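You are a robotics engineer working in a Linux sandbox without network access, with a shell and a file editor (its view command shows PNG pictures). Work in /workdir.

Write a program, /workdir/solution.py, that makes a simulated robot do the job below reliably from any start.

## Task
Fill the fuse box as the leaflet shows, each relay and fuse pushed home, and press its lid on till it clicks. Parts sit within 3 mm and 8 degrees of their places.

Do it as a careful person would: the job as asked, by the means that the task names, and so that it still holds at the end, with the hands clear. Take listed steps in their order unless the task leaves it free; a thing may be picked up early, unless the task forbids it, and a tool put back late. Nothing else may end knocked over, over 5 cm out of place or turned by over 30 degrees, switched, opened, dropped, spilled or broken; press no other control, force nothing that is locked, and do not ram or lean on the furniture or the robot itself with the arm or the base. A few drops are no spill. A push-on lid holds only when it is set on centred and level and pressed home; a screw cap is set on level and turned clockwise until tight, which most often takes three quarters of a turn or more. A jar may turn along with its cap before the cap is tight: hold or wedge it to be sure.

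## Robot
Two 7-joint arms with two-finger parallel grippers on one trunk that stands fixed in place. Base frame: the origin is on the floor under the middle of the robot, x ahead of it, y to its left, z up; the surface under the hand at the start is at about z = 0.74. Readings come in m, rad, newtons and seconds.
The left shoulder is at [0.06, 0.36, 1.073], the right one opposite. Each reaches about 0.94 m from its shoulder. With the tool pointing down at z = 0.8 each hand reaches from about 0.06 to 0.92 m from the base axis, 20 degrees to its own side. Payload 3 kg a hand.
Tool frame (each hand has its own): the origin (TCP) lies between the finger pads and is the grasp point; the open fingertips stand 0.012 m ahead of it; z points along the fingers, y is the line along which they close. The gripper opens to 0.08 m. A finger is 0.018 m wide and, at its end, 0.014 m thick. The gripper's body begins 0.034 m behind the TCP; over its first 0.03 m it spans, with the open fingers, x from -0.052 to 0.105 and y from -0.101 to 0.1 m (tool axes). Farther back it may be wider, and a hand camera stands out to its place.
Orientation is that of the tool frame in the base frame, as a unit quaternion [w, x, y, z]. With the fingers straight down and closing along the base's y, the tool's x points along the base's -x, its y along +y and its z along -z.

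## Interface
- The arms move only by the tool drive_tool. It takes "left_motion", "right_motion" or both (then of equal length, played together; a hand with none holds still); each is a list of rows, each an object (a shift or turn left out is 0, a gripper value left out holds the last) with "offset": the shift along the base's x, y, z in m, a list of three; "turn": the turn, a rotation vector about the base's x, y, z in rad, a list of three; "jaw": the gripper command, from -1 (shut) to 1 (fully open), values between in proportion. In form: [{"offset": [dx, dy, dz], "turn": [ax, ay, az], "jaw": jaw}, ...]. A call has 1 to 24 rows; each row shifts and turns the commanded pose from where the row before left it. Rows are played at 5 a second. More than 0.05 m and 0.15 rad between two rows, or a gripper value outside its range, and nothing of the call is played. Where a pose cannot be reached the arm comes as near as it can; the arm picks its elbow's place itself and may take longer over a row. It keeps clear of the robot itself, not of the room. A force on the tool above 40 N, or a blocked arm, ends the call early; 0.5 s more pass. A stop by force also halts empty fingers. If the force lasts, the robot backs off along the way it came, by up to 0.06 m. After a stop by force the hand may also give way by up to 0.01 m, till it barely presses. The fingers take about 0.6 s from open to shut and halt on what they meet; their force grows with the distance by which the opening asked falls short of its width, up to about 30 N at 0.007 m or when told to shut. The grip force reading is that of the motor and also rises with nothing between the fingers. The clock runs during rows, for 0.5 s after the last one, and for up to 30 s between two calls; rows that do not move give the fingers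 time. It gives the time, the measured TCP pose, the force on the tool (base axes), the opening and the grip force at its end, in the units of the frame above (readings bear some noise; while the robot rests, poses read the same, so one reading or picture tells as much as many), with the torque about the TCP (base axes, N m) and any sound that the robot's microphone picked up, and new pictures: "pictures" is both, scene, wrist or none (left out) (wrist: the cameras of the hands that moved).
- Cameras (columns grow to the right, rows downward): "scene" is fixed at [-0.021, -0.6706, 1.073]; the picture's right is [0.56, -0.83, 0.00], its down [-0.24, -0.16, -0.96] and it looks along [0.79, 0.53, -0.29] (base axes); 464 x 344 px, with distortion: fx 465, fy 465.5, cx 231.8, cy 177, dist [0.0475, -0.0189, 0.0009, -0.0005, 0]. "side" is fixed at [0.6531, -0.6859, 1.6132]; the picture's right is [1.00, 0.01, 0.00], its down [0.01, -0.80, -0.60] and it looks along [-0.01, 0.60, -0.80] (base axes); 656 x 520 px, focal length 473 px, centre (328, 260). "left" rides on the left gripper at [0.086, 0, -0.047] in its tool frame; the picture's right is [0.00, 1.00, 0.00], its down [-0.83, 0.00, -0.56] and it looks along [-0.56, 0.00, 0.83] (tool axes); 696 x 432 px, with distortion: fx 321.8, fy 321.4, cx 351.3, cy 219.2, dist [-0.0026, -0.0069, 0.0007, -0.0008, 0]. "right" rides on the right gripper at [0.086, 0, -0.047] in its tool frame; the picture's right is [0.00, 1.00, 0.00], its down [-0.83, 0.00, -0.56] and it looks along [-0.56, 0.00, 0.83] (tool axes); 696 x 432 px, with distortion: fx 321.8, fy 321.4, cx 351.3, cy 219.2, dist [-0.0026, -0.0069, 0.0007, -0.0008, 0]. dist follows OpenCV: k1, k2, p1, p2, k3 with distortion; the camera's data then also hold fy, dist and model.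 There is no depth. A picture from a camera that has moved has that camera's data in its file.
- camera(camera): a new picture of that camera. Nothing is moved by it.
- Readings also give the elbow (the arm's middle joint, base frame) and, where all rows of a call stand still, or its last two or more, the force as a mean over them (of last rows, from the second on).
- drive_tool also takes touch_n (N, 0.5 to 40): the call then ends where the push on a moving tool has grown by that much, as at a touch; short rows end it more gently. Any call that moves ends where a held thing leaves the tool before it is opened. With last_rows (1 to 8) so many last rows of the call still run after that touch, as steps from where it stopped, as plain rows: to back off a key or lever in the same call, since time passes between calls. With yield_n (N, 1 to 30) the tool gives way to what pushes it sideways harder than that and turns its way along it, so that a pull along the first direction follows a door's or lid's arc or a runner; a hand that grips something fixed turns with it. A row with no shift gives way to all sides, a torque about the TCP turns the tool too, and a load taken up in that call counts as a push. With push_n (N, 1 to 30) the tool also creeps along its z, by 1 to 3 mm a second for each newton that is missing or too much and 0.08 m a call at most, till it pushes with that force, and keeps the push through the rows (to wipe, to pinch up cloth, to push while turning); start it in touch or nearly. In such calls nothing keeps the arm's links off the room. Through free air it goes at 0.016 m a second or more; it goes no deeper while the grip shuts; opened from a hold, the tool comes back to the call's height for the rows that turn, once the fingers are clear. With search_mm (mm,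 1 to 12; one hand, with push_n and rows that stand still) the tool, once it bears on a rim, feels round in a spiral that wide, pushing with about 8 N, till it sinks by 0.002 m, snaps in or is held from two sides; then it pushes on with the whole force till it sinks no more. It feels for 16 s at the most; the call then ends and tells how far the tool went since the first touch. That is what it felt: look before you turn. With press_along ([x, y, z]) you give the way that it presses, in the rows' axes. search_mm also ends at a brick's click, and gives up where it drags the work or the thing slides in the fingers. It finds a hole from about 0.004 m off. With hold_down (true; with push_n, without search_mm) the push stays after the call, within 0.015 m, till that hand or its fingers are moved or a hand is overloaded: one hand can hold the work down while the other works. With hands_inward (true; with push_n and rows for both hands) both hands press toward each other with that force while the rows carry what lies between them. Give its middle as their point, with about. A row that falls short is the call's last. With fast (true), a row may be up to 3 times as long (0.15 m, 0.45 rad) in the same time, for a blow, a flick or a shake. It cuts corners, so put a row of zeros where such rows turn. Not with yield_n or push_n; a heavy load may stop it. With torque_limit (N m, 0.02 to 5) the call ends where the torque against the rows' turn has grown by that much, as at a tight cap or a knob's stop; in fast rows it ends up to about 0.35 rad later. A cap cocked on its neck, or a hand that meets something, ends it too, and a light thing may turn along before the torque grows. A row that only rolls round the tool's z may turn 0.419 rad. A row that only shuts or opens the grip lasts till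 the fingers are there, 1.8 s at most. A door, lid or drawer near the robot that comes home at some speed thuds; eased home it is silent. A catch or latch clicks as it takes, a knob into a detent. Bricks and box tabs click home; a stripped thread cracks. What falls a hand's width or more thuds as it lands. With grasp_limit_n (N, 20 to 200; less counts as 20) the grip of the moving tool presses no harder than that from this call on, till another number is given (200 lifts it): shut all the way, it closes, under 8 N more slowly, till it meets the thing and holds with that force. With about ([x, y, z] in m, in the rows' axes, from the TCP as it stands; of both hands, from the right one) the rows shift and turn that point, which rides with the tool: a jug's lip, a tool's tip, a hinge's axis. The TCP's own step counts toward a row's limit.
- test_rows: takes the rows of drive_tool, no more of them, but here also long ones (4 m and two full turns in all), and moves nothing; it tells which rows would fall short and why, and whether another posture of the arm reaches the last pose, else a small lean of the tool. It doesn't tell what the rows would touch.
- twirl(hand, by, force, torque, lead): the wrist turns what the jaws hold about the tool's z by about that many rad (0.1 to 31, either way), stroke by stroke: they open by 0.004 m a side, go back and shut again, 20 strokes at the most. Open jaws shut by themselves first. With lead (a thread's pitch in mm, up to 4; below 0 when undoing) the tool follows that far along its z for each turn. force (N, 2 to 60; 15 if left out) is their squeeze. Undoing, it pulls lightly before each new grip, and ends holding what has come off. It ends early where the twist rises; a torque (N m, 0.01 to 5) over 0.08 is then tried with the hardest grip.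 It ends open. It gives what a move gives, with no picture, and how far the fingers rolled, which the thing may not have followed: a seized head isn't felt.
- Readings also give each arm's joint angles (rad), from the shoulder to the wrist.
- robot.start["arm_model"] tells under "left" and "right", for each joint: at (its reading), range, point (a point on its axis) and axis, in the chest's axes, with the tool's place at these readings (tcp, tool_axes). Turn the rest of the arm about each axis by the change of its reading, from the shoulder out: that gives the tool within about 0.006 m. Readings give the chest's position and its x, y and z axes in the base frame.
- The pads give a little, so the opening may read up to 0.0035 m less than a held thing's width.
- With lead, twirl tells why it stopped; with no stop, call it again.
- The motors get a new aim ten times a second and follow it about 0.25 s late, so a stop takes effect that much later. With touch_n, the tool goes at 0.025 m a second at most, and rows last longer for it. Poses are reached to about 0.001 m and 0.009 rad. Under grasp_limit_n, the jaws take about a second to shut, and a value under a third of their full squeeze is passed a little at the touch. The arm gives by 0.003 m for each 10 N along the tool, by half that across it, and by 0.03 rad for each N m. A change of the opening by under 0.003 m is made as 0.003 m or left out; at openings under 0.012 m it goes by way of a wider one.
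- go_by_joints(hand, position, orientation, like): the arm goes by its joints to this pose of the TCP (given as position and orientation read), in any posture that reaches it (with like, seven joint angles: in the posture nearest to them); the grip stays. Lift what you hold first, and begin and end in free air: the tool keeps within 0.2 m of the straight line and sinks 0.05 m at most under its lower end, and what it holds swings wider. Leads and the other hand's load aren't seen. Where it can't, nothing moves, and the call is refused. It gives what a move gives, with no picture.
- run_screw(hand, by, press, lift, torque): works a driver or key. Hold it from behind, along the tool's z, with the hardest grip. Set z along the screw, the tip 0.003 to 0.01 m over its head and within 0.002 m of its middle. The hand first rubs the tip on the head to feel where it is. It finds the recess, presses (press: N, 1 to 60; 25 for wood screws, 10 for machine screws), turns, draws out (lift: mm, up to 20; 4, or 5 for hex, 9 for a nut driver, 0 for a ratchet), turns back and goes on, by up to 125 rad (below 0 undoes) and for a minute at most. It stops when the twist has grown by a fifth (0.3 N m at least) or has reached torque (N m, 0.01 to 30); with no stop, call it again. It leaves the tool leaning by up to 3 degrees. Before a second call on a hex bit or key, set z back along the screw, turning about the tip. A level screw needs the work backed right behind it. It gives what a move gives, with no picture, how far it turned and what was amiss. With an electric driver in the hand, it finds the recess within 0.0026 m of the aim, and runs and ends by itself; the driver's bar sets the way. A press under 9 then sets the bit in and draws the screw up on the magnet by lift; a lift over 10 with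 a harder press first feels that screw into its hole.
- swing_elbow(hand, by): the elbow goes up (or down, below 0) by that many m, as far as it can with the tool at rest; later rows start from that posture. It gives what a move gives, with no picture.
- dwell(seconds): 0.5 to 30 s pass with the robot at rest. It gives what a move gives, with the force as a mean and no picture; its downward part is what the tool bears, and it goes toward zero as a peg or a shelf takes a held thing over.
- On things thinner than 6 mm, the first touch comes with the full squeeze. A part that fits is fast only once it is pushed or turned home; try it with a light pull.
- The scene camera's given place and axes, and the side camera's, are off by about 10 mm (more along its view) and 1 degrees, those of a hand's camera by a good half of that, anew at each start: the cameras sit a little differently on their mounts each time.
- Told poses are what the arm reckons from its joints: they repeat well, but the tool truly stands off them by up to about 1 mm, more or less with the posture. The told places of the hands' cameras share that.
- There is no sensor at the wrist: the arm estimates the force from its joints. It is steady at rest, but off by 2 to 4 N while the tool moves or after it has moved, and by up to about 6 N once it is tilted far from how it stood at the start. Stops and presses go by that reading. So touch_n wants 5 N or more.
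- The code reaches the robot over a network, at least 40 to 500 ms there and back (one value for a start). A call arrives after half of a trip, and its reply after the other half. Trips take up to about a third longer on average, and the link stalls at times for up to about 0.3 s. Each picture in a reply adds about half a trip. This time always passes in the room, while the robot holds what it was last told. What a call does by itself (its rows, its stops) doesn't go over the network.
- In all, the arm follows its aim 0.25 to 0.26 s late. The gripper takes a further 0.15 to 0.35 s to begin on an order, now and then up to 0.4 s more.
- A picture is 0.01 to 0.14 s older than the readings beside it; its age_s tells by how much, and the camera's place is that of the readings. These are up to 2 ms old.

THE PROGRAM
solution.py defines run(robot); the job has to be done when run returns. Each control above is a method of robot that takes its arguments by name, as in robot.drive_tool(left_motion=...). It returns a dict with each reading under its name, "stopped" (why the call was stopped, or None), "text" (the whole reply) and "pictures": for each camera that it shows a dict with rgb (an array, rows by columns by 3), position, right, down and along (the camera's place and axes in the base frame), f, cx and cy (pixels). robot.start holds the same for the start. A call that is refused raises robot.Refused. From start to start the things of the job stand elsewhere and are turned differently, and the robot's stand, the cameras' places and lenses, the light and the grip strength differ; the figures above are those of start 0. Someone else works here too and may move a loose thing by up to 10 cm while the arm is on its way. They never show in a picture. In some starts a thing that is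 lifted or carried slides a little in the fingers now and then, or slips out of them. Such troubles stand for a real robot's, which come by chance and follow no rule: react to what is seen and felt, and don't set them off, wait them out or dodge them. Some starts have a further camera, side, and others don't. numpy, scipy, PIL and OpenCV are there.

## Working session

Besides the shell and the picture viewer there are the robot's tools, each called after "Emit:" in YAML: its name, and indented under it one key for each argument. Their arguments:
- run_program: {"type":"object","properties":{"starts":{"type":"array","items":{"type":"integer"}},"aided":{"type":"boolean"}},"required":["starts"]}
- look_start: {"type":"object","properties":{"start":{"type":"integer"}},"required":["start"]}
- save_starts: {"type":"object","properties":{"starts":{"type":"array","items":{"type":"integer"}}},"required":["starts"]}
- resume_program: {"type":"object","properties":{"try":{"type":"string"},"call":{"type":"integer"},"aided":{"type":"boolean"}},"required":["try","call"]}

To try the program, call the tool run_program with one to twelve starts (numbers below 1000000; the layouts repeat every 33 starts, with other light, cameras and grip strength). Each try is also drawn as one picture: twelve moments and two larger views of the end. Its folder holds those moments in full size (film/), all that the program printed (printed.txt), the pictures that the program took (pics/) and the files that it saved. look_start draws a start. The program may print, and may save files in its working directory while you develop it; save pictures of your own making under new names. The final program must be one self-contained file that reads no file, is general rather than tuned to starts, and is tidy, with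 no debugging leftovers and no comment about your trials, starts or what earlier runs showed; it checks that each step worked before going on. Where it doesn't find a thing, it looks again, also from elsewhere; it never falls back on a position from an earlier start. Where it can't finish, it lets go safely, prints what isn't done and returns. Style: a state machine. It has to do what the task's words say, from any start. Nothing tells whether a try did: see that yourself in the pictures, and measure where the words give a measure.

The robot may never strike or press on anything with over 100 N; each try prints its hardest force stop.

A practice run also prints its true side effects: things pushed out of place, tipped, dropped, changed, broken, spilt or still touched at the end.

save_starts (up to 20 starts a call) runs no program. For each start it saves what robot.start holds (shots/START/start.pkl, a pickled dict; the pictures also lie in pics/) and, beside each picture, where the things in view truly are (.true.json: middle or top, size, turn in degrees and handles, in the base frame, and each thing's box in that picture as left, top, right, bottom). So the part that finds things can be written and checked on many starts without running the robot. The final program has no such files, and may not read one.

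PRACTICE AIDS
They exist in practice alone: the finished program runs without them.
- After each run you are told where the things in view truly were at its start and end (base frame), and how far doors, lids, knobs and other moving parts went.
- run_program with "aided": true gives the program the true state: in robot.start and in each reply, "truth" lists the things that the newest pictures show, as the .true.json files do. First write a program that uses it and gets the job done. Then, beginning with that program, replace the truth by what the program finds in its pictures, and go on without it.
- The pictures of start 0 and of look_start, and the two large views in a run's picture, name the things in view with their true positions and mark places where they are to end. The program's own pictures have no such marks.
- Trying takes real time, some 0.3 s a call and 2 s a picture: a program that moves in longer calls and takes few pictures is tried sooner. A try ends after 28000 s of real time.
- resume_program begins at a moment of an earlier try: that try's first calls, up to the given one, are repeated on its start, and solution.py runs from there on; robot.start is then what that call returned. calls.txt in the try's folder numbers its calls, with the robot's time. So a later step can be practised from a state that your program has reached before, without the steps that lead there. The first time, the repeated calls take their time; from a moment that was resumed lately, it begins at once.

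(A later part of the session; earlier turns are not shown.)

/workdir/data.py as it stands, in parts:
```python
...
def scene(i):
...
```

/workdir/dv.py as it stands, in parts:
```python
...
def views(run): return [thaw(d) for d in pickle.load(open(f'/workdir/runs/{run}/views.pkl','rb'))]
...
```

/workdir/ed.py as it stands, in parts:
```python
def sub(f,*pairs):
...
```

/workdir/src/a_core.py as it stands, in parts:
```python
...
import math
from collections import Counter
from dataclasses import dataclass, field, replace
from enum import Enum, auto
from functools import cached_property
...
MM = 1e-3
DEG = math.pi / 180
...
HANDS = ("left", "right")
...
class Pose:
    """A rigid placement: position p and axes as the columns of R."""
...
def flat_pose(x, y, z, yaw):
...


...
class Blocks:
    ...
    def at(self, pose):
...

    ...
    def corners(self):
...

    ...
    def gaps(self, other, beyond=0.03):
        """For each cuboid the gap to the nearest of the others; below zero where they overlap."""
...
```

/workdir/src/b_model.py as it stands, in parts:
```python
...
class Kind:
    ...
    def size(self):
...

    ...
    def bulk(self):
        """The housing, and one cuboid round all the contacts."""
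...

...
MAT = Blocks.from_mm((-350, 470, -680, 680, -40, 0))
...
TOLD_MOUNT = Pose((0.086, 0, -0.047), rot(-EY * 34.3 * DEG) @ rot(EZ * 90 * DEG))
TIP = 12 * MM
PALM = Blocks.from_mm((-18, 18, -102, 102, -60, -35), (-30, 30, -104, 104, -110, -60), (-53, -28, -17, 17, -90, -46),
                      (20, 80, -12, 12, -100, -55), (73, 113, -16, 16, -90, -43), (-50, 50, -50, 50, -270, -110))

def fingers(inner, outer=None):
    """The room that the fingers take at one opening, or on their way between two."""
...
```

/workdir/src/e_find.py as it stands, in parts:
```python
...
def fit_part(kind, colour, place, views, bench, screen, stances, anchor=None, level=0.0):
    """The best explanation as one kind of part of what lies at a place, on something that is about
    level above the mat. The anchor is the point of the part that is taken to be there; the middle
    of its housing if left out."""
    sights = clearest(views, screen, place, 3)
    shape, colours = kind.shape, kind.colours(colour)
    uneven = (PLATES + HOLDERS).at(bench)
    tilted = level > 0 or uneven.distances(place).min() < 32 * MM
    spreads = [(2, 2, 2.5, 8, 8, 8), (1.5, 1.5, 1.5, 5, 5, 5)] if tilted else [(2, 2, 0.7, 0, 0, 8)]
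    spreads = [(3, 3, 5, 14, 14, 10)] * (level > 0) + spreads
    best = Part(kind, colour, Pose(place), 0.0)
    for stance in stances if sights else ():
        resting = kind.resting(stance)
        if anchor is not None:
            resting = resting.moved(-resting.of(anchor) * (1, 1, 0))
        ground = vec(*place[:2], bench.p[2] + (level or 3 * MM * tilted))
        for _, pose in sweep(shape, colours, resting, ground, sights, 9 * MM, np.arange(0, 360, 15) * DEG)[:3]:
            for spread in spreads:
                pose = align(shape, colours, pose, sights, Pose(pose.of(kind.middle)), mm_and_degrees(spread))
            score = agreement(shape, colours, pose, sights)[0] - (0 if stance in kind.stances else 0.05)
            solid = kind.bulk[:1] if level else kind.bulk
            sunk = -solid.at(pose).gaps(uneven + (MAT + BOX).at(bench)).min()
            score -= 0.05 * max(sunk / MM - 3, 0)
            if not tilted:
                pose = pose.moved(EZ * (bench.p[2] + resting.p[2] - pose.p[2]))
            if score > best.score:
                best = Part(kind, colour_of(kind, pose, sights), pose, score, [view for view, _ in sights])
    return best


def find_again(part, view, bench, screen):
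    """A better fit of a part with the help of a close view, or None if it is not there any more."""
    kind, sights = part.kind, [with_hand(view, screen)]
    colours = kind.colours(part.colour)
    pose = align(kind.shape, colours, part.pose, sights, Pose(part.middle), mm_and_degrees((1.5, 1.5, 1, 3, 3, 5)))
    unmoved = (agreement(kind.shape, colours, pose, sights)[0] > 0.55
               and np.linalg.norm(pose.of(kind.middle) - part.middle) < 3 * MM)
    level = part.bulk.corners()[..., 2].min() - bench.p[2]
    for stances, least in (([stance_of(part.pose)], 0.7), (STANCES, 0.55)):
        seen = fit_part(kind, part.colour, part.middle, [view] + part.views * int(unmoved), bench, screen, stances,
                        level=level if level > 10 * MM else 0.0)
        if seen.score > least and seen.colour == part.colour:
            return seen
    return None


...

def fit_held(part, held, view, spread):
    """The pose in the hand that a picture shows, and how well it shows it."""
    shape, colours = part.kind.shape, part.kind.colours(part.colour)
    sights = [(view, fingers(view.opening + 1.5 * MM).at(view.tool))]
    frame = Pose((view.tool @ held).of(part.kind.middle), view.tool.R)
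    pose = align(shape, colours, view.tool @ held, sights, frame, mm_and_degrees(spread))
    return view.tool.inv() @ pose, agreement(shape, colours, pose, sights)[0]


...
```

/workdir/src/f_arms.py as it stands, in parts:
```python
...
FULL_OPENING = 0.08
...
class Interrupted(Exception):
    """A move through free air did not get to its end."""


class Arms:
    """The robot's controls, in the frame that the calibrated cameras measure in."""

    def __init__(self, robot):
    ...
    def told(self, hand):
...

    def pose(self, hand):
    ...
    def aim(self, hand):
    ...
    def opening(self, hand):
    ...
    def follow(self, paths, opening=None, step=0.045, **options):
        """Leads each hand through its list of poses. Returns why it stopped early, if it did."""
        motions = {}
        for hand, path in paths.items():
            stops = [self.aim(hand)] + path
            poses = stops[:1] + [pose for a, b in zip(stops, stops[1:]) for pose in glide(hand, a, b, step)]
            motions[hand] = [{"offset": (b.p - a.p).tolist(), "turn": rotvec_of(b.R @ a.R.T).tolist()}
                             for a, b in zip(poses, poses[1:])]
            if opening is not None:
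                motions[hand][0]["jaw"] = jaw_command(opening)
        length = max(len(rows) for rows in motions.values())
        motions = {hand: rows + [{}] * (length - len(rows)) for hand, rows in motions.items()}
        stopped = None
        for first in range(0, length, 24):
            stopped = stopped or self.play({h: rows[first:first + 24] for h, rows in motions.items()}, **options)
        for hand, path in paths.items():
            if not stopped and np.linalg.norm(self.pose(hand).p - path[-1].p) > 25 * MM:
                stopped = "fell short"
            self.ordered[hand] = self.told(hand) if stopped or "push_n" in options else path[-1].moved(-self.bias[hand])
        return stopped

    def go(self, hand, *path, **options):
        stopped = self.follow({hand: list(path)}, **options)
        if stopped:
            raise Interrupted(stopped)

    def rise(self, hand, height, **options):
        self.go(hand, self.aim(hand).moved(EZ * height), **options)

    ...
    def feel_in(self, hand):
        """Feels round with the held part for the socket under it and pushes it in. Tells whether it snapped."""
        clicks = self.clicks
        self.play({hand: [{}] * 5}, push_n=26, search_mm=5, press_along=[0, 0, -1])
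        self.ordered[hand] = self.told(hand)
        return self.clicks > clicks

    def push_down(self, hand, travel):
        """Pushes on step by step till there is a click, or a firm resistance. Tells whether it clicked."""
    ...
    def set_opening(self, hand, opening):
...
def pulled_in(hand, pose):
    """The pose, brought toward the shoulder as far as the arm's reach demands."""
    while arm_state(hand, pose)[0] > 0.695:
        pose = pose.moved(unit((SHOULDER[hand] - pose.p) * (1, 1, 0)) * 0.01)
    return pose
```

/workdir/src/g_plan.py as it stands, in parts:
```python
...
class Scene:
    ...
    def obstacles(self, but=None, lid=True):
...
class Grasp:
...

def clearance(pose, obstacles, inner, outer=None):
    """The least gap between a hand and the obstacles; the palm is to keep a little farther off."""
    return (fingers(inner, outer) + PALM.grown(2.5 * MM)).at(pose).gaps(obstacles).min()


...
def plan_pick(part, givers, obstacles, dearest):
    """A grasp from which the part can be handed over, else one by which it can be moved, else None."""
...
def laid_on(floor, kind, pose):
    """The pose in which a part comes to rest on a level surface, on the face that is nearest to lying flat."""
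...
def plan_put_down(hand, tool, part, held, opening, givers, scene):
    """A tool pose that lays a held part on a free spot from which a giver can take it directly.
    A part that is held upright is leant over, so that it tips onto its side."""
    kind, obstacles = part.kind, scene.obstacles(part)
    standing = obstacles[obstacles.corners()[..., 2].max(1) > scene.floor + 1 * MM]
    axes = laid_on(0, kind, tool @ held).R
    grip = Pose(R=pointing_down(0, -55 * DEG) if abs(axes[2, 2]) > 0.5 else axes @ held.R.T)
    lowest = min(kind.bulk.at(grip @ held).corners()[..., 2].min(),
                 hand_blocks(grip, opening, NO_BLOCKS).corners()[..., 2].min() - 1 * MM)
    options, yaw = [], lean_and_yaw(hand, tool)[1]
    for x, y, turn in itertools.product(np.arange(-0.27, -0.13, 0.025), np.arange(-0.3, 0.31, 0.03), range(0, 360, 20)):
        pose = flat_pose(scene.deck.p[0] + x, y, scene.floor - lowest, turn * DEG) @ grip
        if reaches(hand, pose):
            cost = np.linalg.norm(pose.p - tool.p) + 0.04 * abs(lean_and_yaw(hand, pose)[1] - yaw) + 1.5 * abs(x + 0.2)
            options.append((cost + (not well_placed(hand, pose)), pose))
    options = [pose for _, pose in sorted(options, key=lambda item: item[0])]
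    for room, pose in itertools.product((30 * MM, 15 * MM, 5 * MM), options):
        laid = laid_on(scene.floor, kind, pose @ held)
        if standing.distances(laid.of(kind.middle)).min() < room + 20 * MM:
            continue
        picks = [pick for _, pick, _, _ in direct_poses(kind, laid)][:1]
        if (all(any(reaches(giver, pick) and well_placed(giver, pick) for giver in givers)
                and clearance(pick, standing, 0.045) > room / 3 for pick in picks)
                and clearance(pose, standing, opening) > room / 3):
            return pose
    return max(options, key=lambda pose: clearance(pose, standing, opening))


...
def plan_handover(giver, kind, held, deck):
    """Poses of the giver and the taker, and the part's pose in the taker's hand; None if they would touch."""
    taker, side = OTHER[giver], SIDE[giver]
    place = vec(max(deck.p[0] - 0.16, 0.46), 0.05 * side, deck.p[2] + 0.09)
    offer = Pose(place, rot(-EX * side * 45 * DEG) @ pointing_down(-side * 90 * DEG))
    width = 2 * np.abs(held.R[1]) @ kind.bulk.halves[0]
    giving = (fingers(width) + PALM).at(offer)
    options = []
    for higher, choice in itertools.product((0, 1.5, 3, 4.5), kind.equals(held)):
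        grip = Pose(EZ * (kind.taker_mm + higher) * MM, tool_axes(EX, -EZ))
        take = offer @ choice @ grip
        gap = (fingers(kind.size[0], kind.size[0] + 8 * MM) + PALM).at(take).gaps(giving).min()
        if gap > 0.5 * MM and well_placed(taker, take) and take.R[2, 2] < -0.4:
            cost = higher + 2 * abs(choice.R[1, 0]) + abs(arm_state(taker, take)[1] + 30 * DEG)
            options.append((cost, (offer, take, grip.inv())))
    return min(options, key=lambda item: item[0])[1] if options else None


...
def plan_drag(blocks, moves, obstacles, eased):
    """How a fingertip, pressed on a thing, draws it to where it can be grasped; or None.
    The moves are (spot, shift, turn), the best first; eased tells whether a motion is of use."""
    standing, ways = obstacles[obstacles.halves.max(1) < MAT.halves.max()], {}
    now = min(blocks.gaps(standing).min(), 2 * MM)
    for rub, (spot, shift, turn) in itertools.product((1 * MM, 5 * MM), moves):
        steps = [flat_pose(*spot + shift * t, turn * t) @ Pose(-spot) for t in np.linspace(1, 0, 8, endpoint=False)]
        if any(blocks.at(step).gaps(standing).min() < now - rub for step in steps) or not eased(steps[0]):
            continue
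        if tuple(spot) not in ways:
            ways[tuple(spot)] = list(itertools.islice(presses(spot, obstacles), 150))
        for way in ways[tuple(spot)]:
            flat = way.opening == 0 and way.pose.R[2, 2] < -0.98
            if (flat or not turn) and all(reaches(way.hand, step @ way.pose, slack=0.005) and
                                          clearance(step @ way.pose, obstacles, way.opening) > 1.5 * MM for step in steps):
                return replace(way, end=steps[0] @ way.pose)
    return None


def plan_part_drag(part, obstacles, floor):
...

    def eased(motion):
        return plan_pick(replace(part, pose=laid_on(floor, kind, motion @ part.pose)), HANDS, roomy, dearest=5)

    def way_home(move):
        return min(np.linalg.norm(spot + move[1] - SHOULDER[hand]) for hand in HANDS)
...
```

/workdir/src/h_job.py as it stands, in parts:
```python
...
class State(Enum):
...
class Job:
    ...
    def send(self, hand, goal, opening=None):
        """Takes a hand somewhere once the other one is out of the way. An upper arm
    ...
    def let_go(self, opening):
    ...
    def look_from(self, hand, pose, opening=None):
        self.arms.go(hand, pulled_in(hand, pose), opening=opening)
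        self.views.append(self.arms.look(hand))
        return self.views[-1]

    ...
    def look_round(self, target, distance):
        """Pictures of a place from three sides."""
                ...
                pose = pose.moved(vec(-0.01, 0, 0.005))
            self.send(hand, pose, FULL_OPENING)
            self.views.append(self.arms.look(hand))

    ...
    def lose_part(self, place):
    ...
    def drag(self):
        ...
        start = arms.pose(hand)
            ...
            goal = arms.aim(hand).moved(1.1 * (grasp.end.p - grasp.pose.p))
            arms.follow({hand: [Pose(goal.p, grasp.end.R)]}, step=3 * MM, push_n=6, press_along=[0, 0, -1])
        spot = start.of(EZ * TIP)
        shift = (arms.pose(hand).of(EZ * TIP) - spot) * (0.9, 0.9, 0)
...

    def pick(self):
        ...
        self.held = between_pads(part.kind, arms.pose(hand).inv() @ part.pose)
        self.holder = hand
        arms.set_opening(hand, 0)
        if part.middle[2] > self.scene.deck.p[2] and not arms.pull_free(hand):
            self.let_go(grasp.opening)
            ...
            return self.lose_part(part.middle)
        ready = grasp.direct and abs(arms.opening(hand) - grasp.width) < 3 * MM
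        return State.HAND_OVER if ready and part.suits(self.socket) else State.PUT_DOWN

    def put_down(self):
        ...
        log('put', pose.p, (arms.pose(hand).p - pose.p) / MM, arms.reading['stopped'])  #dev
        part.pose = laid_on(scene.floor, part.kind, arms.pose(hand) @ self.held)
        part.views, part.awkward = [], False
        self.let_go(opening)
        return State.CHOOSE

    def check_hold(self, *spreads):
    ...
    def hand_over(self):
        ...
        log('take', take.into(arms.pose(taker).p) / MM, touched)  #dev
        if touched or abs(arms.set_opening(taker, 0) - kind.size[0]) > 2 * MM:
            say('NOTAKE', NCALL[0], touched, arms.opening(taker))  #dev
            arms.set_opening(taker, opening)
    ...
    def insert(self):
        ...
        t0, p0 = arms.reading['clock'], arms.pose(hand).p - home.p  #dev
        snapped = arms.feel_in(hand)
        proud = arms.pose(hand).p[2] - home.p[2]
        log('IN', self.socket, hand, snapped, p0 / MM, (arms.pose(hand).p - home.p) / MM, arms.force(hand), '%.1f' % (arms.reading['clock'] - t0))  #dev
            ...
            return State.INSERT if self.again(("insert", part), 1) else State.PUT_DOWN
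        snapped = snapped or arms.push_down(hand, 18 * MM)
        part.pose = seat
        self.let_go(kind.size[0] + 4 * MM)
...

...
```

```bash
cd /workdir && grep -n "CALIB" -A14 runs/015_start10/log.txt | head -50 | cut -c1-220
```

```text
5:== CALIBRATE 2.3 None
6-      #4 l 10 t7 [369.2 601.0 980.2] F [-1.000 0.100 1.000] w80.0 q [-0.2, -0.4, -0.5, 2.7, -0.2, 0.8, -0.8]  
7-      #4 r 10 t7 [369.9 -599.6 979.9] F [-0.100 0.100 -1.7] w80.0 q [-0.2, -0.4, -0.5, 2.7, -0.2, 0.8, -0.8]  
8-      #5 l 9 t9 [555.4 277.4 1043.0] F [-1.000 0.400 0.300] w80.0 q [0.1, -0.1, 0.0, 2.3, 0.0, 1.0, 0.2]  
9-      #7 l 13 t12 [669.1 248.8 991.5] F [-1.9 -0.600 0.300] w80.0 q [0.2, 0.4, 0.1, 1.8, -0.5, 1.2, -1.0]  
10-      #9 l 6 t14 [669.5 -11.0 990.9] F [0.400 0.500 0.100] w80.0 q [0.5, 0.8, 0.2, 1.0, -0.5, 1.6, -0.8]  
11-      #11 l 13 t17 [514.7 77.6 976.8] F [0.100 -1.300 -0.800] w80.0 q [0.4, 0.2, 0.1, 2.0, 0.2, 1.2, 0.4]  
12-      #13 l 5 t19 [660.4 -53.0 925.6] F [-0.300 -0.300 0.400] w80.0 q [0.6, 0.7, 0.1, 1.5, -0.1, 0.9, 0.7]  
13-      #15 l 7 t21 [704.4 -40.1 926.4] F [-1.300 -0.300 -0.400] w50.0 q [0.5, 0.9, 0.1, 1.0, 0.2, 1.3, 1.1]  
14-      #17 l 13 t23 [688.3 -53.7 924.6] F [-0.800 0.300 1.100] w50.0 q [0.5, 1.2, 0.1, 0.4, 0.0, 1.7, 0.8]  
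15:INT CALIBRATE 17 fell short
16-== RECOVER 23.2 None
17-      #18 l 1 t24 [662.0 -37.5 953.7] F [-1.300 -1.300 0.0] w50.0 q [0.5, 0.9, 0.1, 1.0, 0.0, 1.5, 0.8]  
18-== FIND_BOX 24.5 None
19-      #19 l 10 t28 [419.2 200.1 1059.6] F [-1.100 -0.600 -0.300] w50.0 q [0.4, -0.5, 0.0, 2.6, 0.0, 1.0, -0.2]  
20-      #19 r 10 t28 [419.9 -200.8 1060.4] F [1.000 0.400 -0.800] w80.0 q [0.3, -0.5, 0.1, 2.6, 0.1, 1.0, -0.2]  
21-box 0.379973441362381 [0.689 -0.053 0.790]
22:== CALIBRATE 27.9 None
23-      #22 l 10 t33 [368.7 599.7 979.7] F [-0.200 -0.700 -0.200] w50.0 q [-0.1, -0.4, -0.6, 2.7, -0.3, 0.8, -0.8]  
24-      #22 r 10 t33 [369.9 -600.3 980.6] F [0.0 0.400 -0.500] w80.0 q [-0.2, -0.4, -0.5, 2.7, -0.3, 0.8, -0.8]  
25-      #23 l 9 t36 [554.6 277.5 1042.8] F [0.100 -1.400 0.500] w50.0 q [0.2, -0.1, -0.1, 2.3, 0.0, 1.0, 0.2]  
26-      #25 l 13 t40 [668.0 248.7 991.0] F [-0.600 -1.100 0.600] w50.0 q [0.3, 0.4, 0.0, 1.8, -0.5, 1.2, -1.1]  
27-      #27 l 6 t42 [667.9 -11.1 990.6] F [-0.500 -1.000 -0.200] w50.0 q [0.6, 0.8, 0.1, 1.0, -0.4, 1.6, -0.8]  
28-      #29 l 13 t46 [513.8 76.2 974.8] F [-0.900 0.500 -0.600] w50.0 q [0.5, 0.2, 0.0, 2.0, 0.2, 1.3, 0.4]  
29-      #31 l 5 t47 [660.0 -53.4 924.2] F [-0.500 0.200 1.000] w80.0 q [0.6, 0.7, -0.0, 1.5, -0.0, 0.9, 0.6]  
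30-      #33 l 7 t50 [703.7 -41.0 926.4] F [0.100 0.700 0.100] w50.0 q [0.5, 0.9, -0.0, 1.0, 0.3, 1.3, 1.1]  
31-      #35 l 13 t52 [687.3 -54.7 922.9] F [0.100 -1.100 -0.300] w50.0 q [0.6, 1.2, -0.0, 0.4, 0.1, 1.7, 0.8]  
32:INT CALIBRATE 35 fell short
33-== RECOVER 51.6 None
34-      #36 l 1 t53 [662.1 -38.5 953.2] F [0.900 -0.500 -0.700] w50.0 q [0.5, 0.9, 0.1, 1.0, 0.0, 1.5, 0.8]  
35-== FIND_BOX 52.9 None
36-      #37 l 10 t56 [419.9 200.4 1059.9] F [-0.100 -0.700 0.500] w50.0 q [0.5, -0.6, -0.0, 2.8, -0.2, 0.6, 0.4]  
37-      #37 r 10 t56 [419.4 -198.7 1060.6] F [1.400 1.5 -0.800] w80.0 q [0.2, -0.6, 0.2, 2.8, 0.1, 0.6, 0.2]  
38-box 0.37846213579177856 [0.690 -0.055 0.790]
39:== CALIBRATE 55.6 None
40-      #40 l 10 t60 [367.9 600.8 980.1] F [-0.700 -1.100 -0.200] w50.0 q [0.1, -0.5, -0.8, 2.7, -0.5, 0.9, -0.7]  
41-      #40 r 10 t60 [368.2 -599.4 980.3] F [0.200 1.400 -0.700] w80.0 q [-0.1, -0.4, -0.5, 2.7, -0.3, 0.8, -0.8]  
42-      #41 l 9 t63 [555.4 274.5 1043.1] F [0.200 0.700 0.400] w50.0 q [0.5, -0.1, -0.3, 2.3, -0.0, 1.0, 0.2]  
43-      #43 l 13 t66 [669.2 246.6 991.8] F [-0.600 -0.300 0.300] w50.0 q [0.6, 0.4, -0.3, 1.8, -0.4, 1.1, -1.1]  
44-      #45 l 6 t68 [669.3 -12.3 993.0] F [-0.900 -1.7 -0.600] w50.0 q [0.7, 0.8, -0.1, 1.0, -0.3, 1.6, -0.9]  
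45-      #47 l 13 t72 [514.1 74.3 978.2] F [0.500 -0.900 0.300] w50.0 q [0.8, 0.3, -0.3, 2.0, 0.2, 1.3, 0.4]  
46-      #49 l 5 t74 [660.2 -55.9 926.1] F [0.800 -0.800 0.300] w80.0 q [0.8, 0.7, -0.3, 1.5, 0.2, 0.9, 0.5]  
47-      #51 l 7 t77 [703.9 -43.7 928.7] F [-0.100 0.500 0.400] w50.0 q [0.6, 0.9, -0.3, 1.0, 0.5, 1.3, 1.0]  
48-      #53 l 13 t79 [690.8 -55.8 925.8] F [-1.000 -1.300 -0.900] w50.0 q [0.6, 1.2, -0.2, 0.4, 0.3, 1.7, 0.8]  
49:INT CALIBRATE 53 fell short
50-== RECOVER 78.6 None
51-      #54 l 1 t80 [666.3 -39.1 956.5] F [-0.600 -1.100 0.400] w50.0 q [0.7, 0.9, -0.3, 1.0, 0.4, 1.5, 0.7]  
52-== FIND_BOX 79.8 None
53-== LEAVE 79.8 None
54-      #55 l 16 t84 [369.5 601.0 980.3] F [0.600 -1.000 -0.300] w50.0 q [0.3, -0.6, -1.0, 2.7, -0.6, 0.9, -0.5]  
```

```bash
cd /workdir && cat > /tmp/e1.py <<'E'
import sys; sys.path.insert(0,'/workdir')
from ed import *
sub('src/e_find.py',
("""    spreads = [(3, 3, 5, 14, 14, 10)] * (level > 0) + spreads
""","""    if level > 0:
        spreads.insert(0, (3, 3, 5, 14, 14, 10))
"""),
("""        seen = fit_part(kind, part.colour, part.middle, [view] + part.views * int(unmoved), bench, screen, stances,
                        level=level if level > 10 * MM else 0.0)
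""","""        seen = fit_part(kind, part.colour, part.middle, [view] + (part.views if unmoved else []), bench, screen,
                        stances, level=level if level > 10 * MM else 0.0)
"""),
("""def fit_held(part""",'''def width_between_pads(kind, held):
    return np.abs(held.R[1]) @ kind.size


def as_felt(kind, held, opening):
    """The pose in the hand, given a quarter turn if the opening shows that the other sides are gripped."""
    turned = held @ flat_pose(0, 0, 0, 90 * DEG)
    misfits = [abs(width_between_pads(kind, pose) - PAD_GIVE - opening) for pose in (held, turned)]
    return turned if misfits[1] < min(misfits[0] - 0.1 * MM, 1.5 * MM) else held


def fit_held(part'''))
sub('src/b_model.py',("TIP = 12 * MM\n","TIP = 12 * MM\nPAD_GIVE = 0.9 * MM\n"))
sub('src/a_core.py',("from collections import Counter\n","from collections import Counter\nfrom contextlib import suppress\n"))
sub('src/f_arms.py',
('''    """A move through free air did not get to its end."""
''','''    """A move through free air did not get to its end."""


class FellShort(Interrupted):
    """The end of a move was out of reach."""
'''),
("""            if not stopped and np.linalg.norm(self.pose(hand).p - path[-1].p) > 25 * MM:
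                stopped = "fell short"
            self.ordered[hand] = self.told(hand) if stopped or "push_n" in options else path[-1].moved(-self.bias[hand])
        return stopped
""","""            there = self.is_at(hand, path[-1]) and not stopped and "push_n" not in options
            self.ordered[hand] = path[-1].moved(-self.bias[hand]) if there else self.told(hand)
        return stopped

    def is_at(self, hand, pose):
        return np.linalg.norm(self.pose(hand).p - pose.p) < 25 * MM
"""),
("""            raise Interrupted(stopped)
""","""            raise Interrupted(stopped)
        if not self.is_at(hand, path[-1]):
            raise FellShort
"""),
("push_n=26","push_n=30"),
("> 0.695:","> 0.68:"))
sub('src/g_plan.py',("    width = 2 * np.abs(held.R[1]) @ kind.bulk.halves[0]\n    giving = (fingers(width) + PALM).at(offer)\n",
"    giving = (fingers(width_between_pads(kind, held)) + PALM).at(offer)\n"),
("""    def eased(motion):
        return plan_pick(replace(part, pose=laid_on(floor, kind, motion @ part.pose)), HANDS, roomy, dearest=5)
""","""    def eased(motion):
        moved = replace(part, pose=laid_on(floor, kind, motion @ part.pose))
        return moved.bulk.gaps(upright(near)).min() > 6 * MM and plan_pick(moved, HANDS, roomy, dearest=5)
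"""),
("""    standing, ways = obstacles[obstacles.halves.max(1) < MAT.halves.max()], {}
""","""    standing, ways = upright(obstacles), {}
"""),
("""def clearance(pose""",'''def upright(obstacles):
    """The obstacles without the mat."""
    return obstacles[obstacles.halves.max(1) < MAT.halves.max()]


def clearance(pose'''),
("""    standing = obstacles[obstacles.corners()[..., 2].max(1) > scene.floor + 1 * MM]
    axes""","""    axes"""),
("    kind, obstacles = part.kind, scene.obstacles(part)\n","    kind, standing = part.kind, upright(scene.obstacles(part))\n"))
sub('src/h_job.py',
("""        self.arms.go(hand, pulled_in(hand, pose), opening=opening)
""","""        with suppress(FellShort):
            self.arms.go(hand, pulled_in(hand, pose), opening=opening)
"""),
("""            self.send(hand, pose, FULL_OPENING)
            self.views.append""","""            with suppress(FellShort):
                self.send(hand, pose, FULL_OPENING)
            self.views.append"""),
("""            arms.follow({hand: [Pose(goal.p, grasp.end.R)]}, step=3 * MM, push_n=6, press_along=[0, 0, -1])
""","""            path = [arms.aim(hand)] * 5 + [Pose(goal.p, grasp.end.R)]
            arms.follow({hand: path}, step=3 * MM, push_n=6, press_along=[0, 0, -1])
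"""),
("""        self.holder = hand
        arms.set_opening(hand, 0)
""","""        self.holder = hand
        self.held = as_felt(part.kind, self.held, arms.set_opening(hand, 0))
"""),
("""        ready = grasp.direct and abs(arms.opening(hand) - grasp.width) < 3 * MM
""","""        ready = grasp.direct and abs(width_between_pads(part.kind, self.held) - arms.opening(hand)) < 3 * MM
"""),
("""        part.pose = laid_on(scene.floor, part.kind, arms.pose(hand) @ self.held)
        part.views, part.awkward = [], False
        self.let_go(opening)
        return State.CHOOSE
""","""        part.pose = laid_on(scene.floor, part.kind, arms.pose(hand) @ self.held)
        self.let_go(opening)
        return self.lose_part(part.middle)
"""),
("""        if touched or abs(arms.set_opening(taker, 0) - kind.size[0]) > 2 * MM:
""","""        if touched or abs(arms.set_opening(taker, 0) + PAD_GIVE - kind.size[0]) > 1.4 * MM:
"""),
("""        snapped = arms.feel_in(hand)
""","""        snapped = arms.feel_in(hand) or arms.push_down(hand, 18 * MM)
"""),
("""        snapped = snapped or arms.push_down(hand, 18 * MM)
""",""))
E
python /tmp/e1.py && ./build.sh && python flakes.py | head -30
```

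```text
2148 solution.py
unused local name /Blocks/join/genexpr
unused param pose /Kind/equals
unused param shape /align
unused param colours /align
unused local reach /align
unused local points /housing_shade
unused param kind /as_felt
unused param opening /as_felt
unused local borne /candidates
unused local stances /candidates
unused local part /lacking
unused param views /find_parts
unused param bench /find_parts
unused param xs /find_parts
unused param ys /find_parts
unused local any_stance /find_parts
unused param step /Arms/follow
unused local first /Arms/follow
unused local place /givers_for
unused local shift /plan_drag
unused param motion /plan_part_drag/lambda
unused local pitch /Job/find_box
unused local yaw /Job/find_box
unused local planner /Job/plan
unused local grasp /Job/plan
unused local view /Job/check_hold
unused param job /checkpoint
unused param state /checkpoint
unused param job /dev_offset
unused param state /checkpoint
```

Emit:
run_program:
  starts: [0,4,6,10,7,8,13,14,15,16,17,18]

```text
start 0: the program ran to its end; ended at 2200 s after 1059 calls; force stops 0; side effects: none; picture: runs/016_start0/film.png
truly, at the start (base frame, m): square relay middle [0.673, 0.345, 0.754], turned -75.0 degrees; square relay middle [0.764, -0.128, 0.754], turned -171.0 degrees; square relay middle [0.738, 0.312, 0.754], turned 67.0 degrees; square relay middle [0.785, 0.008, 0.754], turned -113.0 degrees; narrow relay middle [0.786, 0.143, 0.748], turned -112.0 degrees; narrow relay middle [0.492, -0.003, 0.748], turned 152.0 degrees; narrow relay middle [0.696, 0.102, 0.752], turned -165.0 degrees; cartridge fuse middle [0.438, -0.225, 0.746], turned -131.0 degrees; cartridge fuse middle [0.503, -0.127, 0.746], turned 102.0 degrees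; cartridge fuse middle [0.507, -0.22, 0.746], turned 65.0 degrees; cartridge fuse middle [0.755, -0.386, 0.746], turned -73.0 degrees; cartridge fuse middle [0.547, -0.311, 0.746], turned -68.0 degrees; maxi fuse middle [0.731, -0.467, 0.744], turned -91.0 degrees; maxi fuse middle [0.781, -0.201, 0.744], turned -99.0 degrees; maxi fuse middle [0.624, -0.206, 0.747], turned 90.0 degrees; maxi fuse middle [0.658, -0.46, 0.744], turned 88.0 degrees
truly, at the end (base frame, m): square relay middle [0.679, -0.077, 0.798], turned 180.0 degrees; square relay middle [0.679, -0.023, 0.798], turned 180.0 degrees; square relay middle [0.679, 0.03, 0.798], turned 180.0 degrees; square relay middle [0.679, -0.131, 0.798], turned 180.0 degrees; narrow relay middle [0.635, 0.045, 0.798], turned 0.0 degrees; narrow relay middle [0.635, 0.016, 0.798], turned 180.0 degrees; narrow relay middle [0.635, -0.013, 0.798], turned -180.0 degrees; cartridge fuse middle [0.635, -0.046, 0.796], turned 180.0 degrees; cartridge fuse middle [0.635, -0.146, 0.796], turned 180.0 degrees; cartridge fuse middle [0.635, -0.096, 0.796], turned -180.0 degrees; cartridge fuse middle [0.635, -0.121, 0.796], turned -180.0 degrees; cartridge fuse middle [0.635, -0.071, 0.796], turned -180.0 degrees; maxi fuse middle [0.591, 0.04, 0.794], turned -180.0 degrees; maxi fuse middle [0.591, 0.004, 0.794], turned -180.0 degrees; maxi fuse middle [0.591, -0.104, 0.794], turned -180.0 degrees; maxi fuse middle [0.591, -0.068, 0.794], turned -180.0 degrees
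.0, 0.0, 0.0])]; DRAG max True [20.0 0.0] [21.0 -0.0] 20; FOUND False [('green', 'max', np.float64(0.91), [640, -206, 748], [1.0, -0.1, -0.0])]; FOUND False [('green', 'max', np.float64(0.88), [440, -151, 745], [1.0, 0.0, 0.0])]; FOUND False [('black', 'squ', np.float64(0.77), [440, 299, 754], [1.0, 0.0, 0.0])]; FOUND False [('blue', 'nar', np.float64(0.88), [442, 149, 748], [0.0, 1.0, 0.0])]; FOUND False [('brown', 'nar', np.float64(0.91), [441, 3, 748], [0.0, 1.0, 0.0])]; WOUND 339; FOUND False [('blue', 'nar', np.float64(0.91), [443, 119, 748], [0.0, 1.0, 0.0])]; FOUND False [('green', 'car', np.float64(0.84), [440, -64, 746], [1.0, 0.0, 0.0])]; FOUND False [('red', 'max', np.float64(0.99), [442, -269, 745], [1.0, 0.0, 0.0])]; INT PICK 739 the held thing left the tool; ; INT PUT_DOWN 746 the hand is empty; FOUND False [('green', 'max', np.float64(0.81), [648, -201, 750], [0.9, 0.3, -0.0])]; FOUND False [('green', 'max', np.float64(0.91), [442, -240, 745], [1.0, 0.0, 0.0])]; FOUND False [('orange', 'max', np.float64(0.91), [441, -270, 745], [1.0, 0.0, 0.0])]; WOUND 829; WOUND 836; Traceback (most recent call last):
  File "solution.py", line 1571, in run
    state = getattr(self, state.name.lower())()
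  File "solution.py", line 1854, in drag
    touching = -4 * MM < self.descend(grasp, 7 * MM) < 5 * MM
                         ~~~~~~~~~~~~^^^^^^^^^^^^^^^
  File "solution.py", line 1623, in descend
    self.send(hand, grasp.pose.moved(EZ * (HOVER - 15 * MM)), grasp.opening)
    ~~~~~~~~~^^^^^^^^^^^^^^^^^^^^^^^^^^^^^^^^^^^^^^^^^^^^^^^^^^^^^^^^^^^^^^^
  File "solution.py", line 1618, in send
    self.travel(hand, goal, opening)
    ~~~~~~~~~~~^^^^^^^^^^^^^^^^^^^^^
  File "solution.py", line 1601, in travel
    self.arms.go(hand, *route, opening=opening)
    ~~~~~~~~~~~~^^^^^^^^^^^^^^^^^^^^^^^^^^^^^^^
  File "solution.py", line 1120, in go
    raise FellShort
<run_path>.FellShort
; INT DRAG 867 ; DRAG None True [-36.0 18.0] [-36.0 18.0] 22; DRAG None True [-16.0 25.0] [-16.0 25.0] 22; DRAG None True [-16.0 25.0] [-16.0 24.0] 22; WOUND 909; DRAG None True [-9.0 29.0] [-9.0 28.0] 22; DRAG None True [-1.000 30.0] [-0.0 29.0] 22; DRAG None True [7.0 29.0] [7.0 28.0] 26; WOUND 951; DRAG None False [7.0 29.0] [0.0 0.0] 28; DRAG None False [7.0 29.0] [0.0 0.0] 28; DRAG None False [7.0 29.0] [0.0 0.0] 28; DRAG None False [7.0 29.0] [0.0 0.0] 28; DRAG None False [7.0 29.0] [0.0 0.0] 28; DRAG None False [7.0 29.0] [0.0 0.0] 28; DRAG None False [7.0 29.0] [0.0 0.0] 28

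start 4: the program ran to its end; ended at 1882 s after 1038 calls; force stops 1, the hardest at 40 N; side effects: none; picture: runs/016_start4/film.png
truly, at the start (base frame, m): square relay middle [0.771, 0.252, 0.754], turned 25.0 degrees; square relay middle [0.788, -0.02, 0.754], turned -17.0 degrees; square relay middle [0.475, 0.297, 0.754], turned -91.0 degrees; square relay middle [0.447, 0.057, 0.754], turned 35.0 degrees; narrow relay middle [0.486, -0.023, 0.748], turned 167.0 degrees; narrow relay middle [0.781, 0.047, 0.748], turned 118.0 degrees; narrow relay middle [0.716, 0.116, 0.748], turned 88.0 degrees; cartridge fuse middle [0.617, -0.463, 0.746], turned 59.0 degrees; cartridge fuse middle [0.416, -0.246, 0.746], turned 131.0 degrees; cartridge fuse middle [0.627, -0.201, 0.752], turned -1.0 degrees; cartridge fuse middle [0.742, -0.401, 0.746], turned -112.0 degrees; cartridge fuse middle [0.48, -0.42, 0.746], turned -42.0 degrees; maxi fuse middle [0.493, -0.191, 0.744], turned 159.0 degrees; maxi fuse middle [0.789, -0.14, 0.744], turned 2.0 degrees; maxi fuse middle [0.442, -0.108, 0.744], turned 29.0 degrees; maxi fuse middle [0.45, -0.334, 0.744], turned 143.0 degrees
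truly, at the end (base frame, m): square relay middle [0.678, 0.031, 0.798], turned -180.0 degrees; square relay middle [0.678, -0.131, 0.798], turned 180.0 degrees; square relay middle [0.678, -0.077, 0.798], turned 90.0 degrees; square relay middle [0.678, -0.023, 0.798], turned 180.0 degrees; narrow relay middle [0.634, 0.044, 0.798], turned -180.0 degrees; narrow relay middle [0.634, 0.016, 0.798], turned 0.0 degrees; narrow relay middle [0.635, -0.014, 0.798], turned 0.0 degrees; cartridge fuse middle [0.634, -0.121, 0.796], turned 180.0 degrees; cartridge fuse middle [0.634, -0.071, 0.796], turned 180.0 degrees; cartridge fuse middle [0.634, -0.096, 0.796], turned -180.0 degrees; cartridge fuse middle [0.634, -0.046, 0.795], turned 180.0 degrees; cartridge fuse middle [0.634, -0.146, 0.795], turned 180.0 degrees; maxi fuse middle [0.59, 0.04, 0.794], turned 180.0 degrees; maxi fuse middle [0.59, 0.004, 0.794], turned 180.0 degrees; maxi fuse middle [0.59, -0.032, 0.795], turned 180.0 degrees; maxi fuse middle [0.59, -0.068, 0.794], turned 180.0 degrees
All parts are pushed home and the lid is on.
seated 18 snaps 19 clock 1881.8 real 2386 DRAG max True [5.0 19.0] [6.0 18.0] 20; FOUND False [('green', 'max', np.float64(0.86), [757, -103, 745], [1.0, 0.0, 0.0])]; FOUND False [('green', 'max', np.float64(0.87), [414, -30, 745], [1.0, 0.0, 0.0])]; DRAG max True [10.0 17.0] [10.0 17.0] 20; FOUND False [('yellow', 'max', np.float64(0.94), [794, -121, 745], [1.0, 0.0, 0.0])]; INT HAND_OVER 107 the held thing left the tool; ; FOUND False [('black', 'squ', np.float64(0.69), [311, 171, 753], [0.0, 0.0, -1.0])]; FOUND False [('black', 'squ', np.float64(0.76), [439, 239, 754], [1.0, 0.0, 0.0])]; FOUND False [('black', 'squ', np.float64(0.68), [430, 150, 754], [1.0, 0.0, 0.0])];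 WOUND 223; FOUND False [('grey', 'squ', np.float64(0.76), [433, 94, 754], [1.0, 0.0, 0.0])]; FOUND False [('blue', 'nar', np.float64(0.91), [442, 31, 748], [0.0, 1.0, 0.0])]; WOUND 368; FOUND False [('brown', 'nar', np.float64(0.86), [436, 57, 748], [0.0, 1.0, 0.0])]; FOUND False [('blue', 'nar', np.float64(0.87), [438, 120, 748], [0.0, 1.0, 0.0])]; DRAG car True [-95.0 0.0] [-70.0 -0.0] 20; FOUND False [('yellow', 'car', np.float64(0.95), [628, -208, 753], [1.0, -0.1, 0.0])]; INT PUT_DOWN 542 the hand is empty; FOUND False [('yellow', 'car', np.float64(0.86), [407, -326, 746], [1.0, 0.0, 0.0])]; FOUND False [('yellow', 'car', np.float64(0.89), [441, -240, 746], [1.0, 0.0, 0.0])]; FOUND False [('pink', 'car', np.float64(0.91), [440, -239, 746], [1.0, 0.0, 0.0])]; INT INSERT 648 the held thing left the tool; ; FOUND False [('pink', 'car', np.float64(0.9), [398, 5, 746], [1.0, 0.0, 0.0])]; FOUND False [('pink', 'car', np.float64(0.97), [444, 33, 747], [0.0, 1.0, 0.0])]; INT HAND_OVER 711 the held thing left the tool; ; FOUND False [('green', 'car', np.float64(0.72), [473, -250, 746], [1.0, 0.0, 0.0])]; FOUND False [('yellow', 'max', np.float64(0.95), [441, -210, 745], [1.0, 0.0, 0.0])]; DRAG None True [-12.0 28.0] [-11.0 28.0] 22; DRAG None True [-24.0 -18.0] [-22.0 -16.0] 20; LID True [-0.800 -0.500 -1.300]

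start 6: the program ran to its end; ended at 1954 s after 1122 calls; force stops 0; side effects: none; picture: runs/016_start6/film.png
truly, at the start (base frame, m): square relay middle [0.346, 0.258, 0.754], turned 40.0 degrees; square relay middle [0.722, 0.007, 0.754], turned -136.0 degrees; square relay middle [0.498, 0.414, 0.754], turned 75.0 degrees; square relay middle [0.476, 0.237, 0.754], turned 59.0 degrees; narrow relay middle [0.721, 0.111, 0.748], turned -101.0 degrees; narrow relay middle [0.681, 0.38, 0.748], turned 49.0 degrees; narrow relay middle [0.734, 0.252, 0.748], turned 27.0 degrees; cartridge fuse middle [0.638, -0.149, 0.746], turned 171.0 degrees; cartridge fuse middle [0.46, -0.143, 0.746], turned -78.0 degrees; cartridge fuse middle [0.58, -0.368, 0.747], turned -66.0 degrees; cartridge fuse middle [0.716, -0.147, 0.746], turned 179.0 degrees; cartridge fuse middle [0.51, -0.264, 0.746], turned -88.0 degrees; maxi fuse middle [0.445, 0.017, 0.744], turned -125.0 degrees; maxi fuse middle [0.368, -0.189, 0.744], turned 44.0 degrees; maxi fuse middle [0.73, -0.036, 0.744], turned -108.0 degrees; maxi fuse middle [0.736, 0.064, 0.744], turned 176.0 degrees
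truly, at the end (base frame, m): square relay middle [0.628, -0.027, 0.798], turned -180.0 degrees; square relay middle [0.629, -0.081, 0.798], turned -180.0 degrees; square relay middle [0.628, 0.081, 0.798], turned -180.0 degrees; square relay middle [0.628, 0.027, 0.798], turned -180.0 degrees; narrow relay middle [0.584, 0.095, 0.798], turned 0.0 degrees; narrow relay middle [0.584, 0.067, 0.798], turned 0.0 degrees; narrow relay middle [0.584, 0.037, 0.798], turned 0.0 degrees; cartridge fuse middle [0.585, -0.071, 0.796], turned -180.0 degrees; cartridge fuse middle [0.585, -0.021, 0.795], turned -180.0 degrees; cartridge fuse middle [0.585, -0.046, 0.795], turned 0.0 degrees; cartridge fuse middle [0.585, 0.004, 0.796], turned -180.0 degrees; cartridge fuse middle [0.585, -0.096, 0.795], turned -180.0 degrees; maxi fuse middle [0.54, 0.09, 0.794], turned -180.0 degrees; maxi fuse middle [0.54, 0.054, 0.794], turned -180.0 degrees; maxi fuse middle [0.541, -0.054, 0.794], turned -180.0 degrees; maxi fuse middle [0.54, -0.018, 0.794], turned -180.0 degrees
All parts are pushed home and the lid is on.
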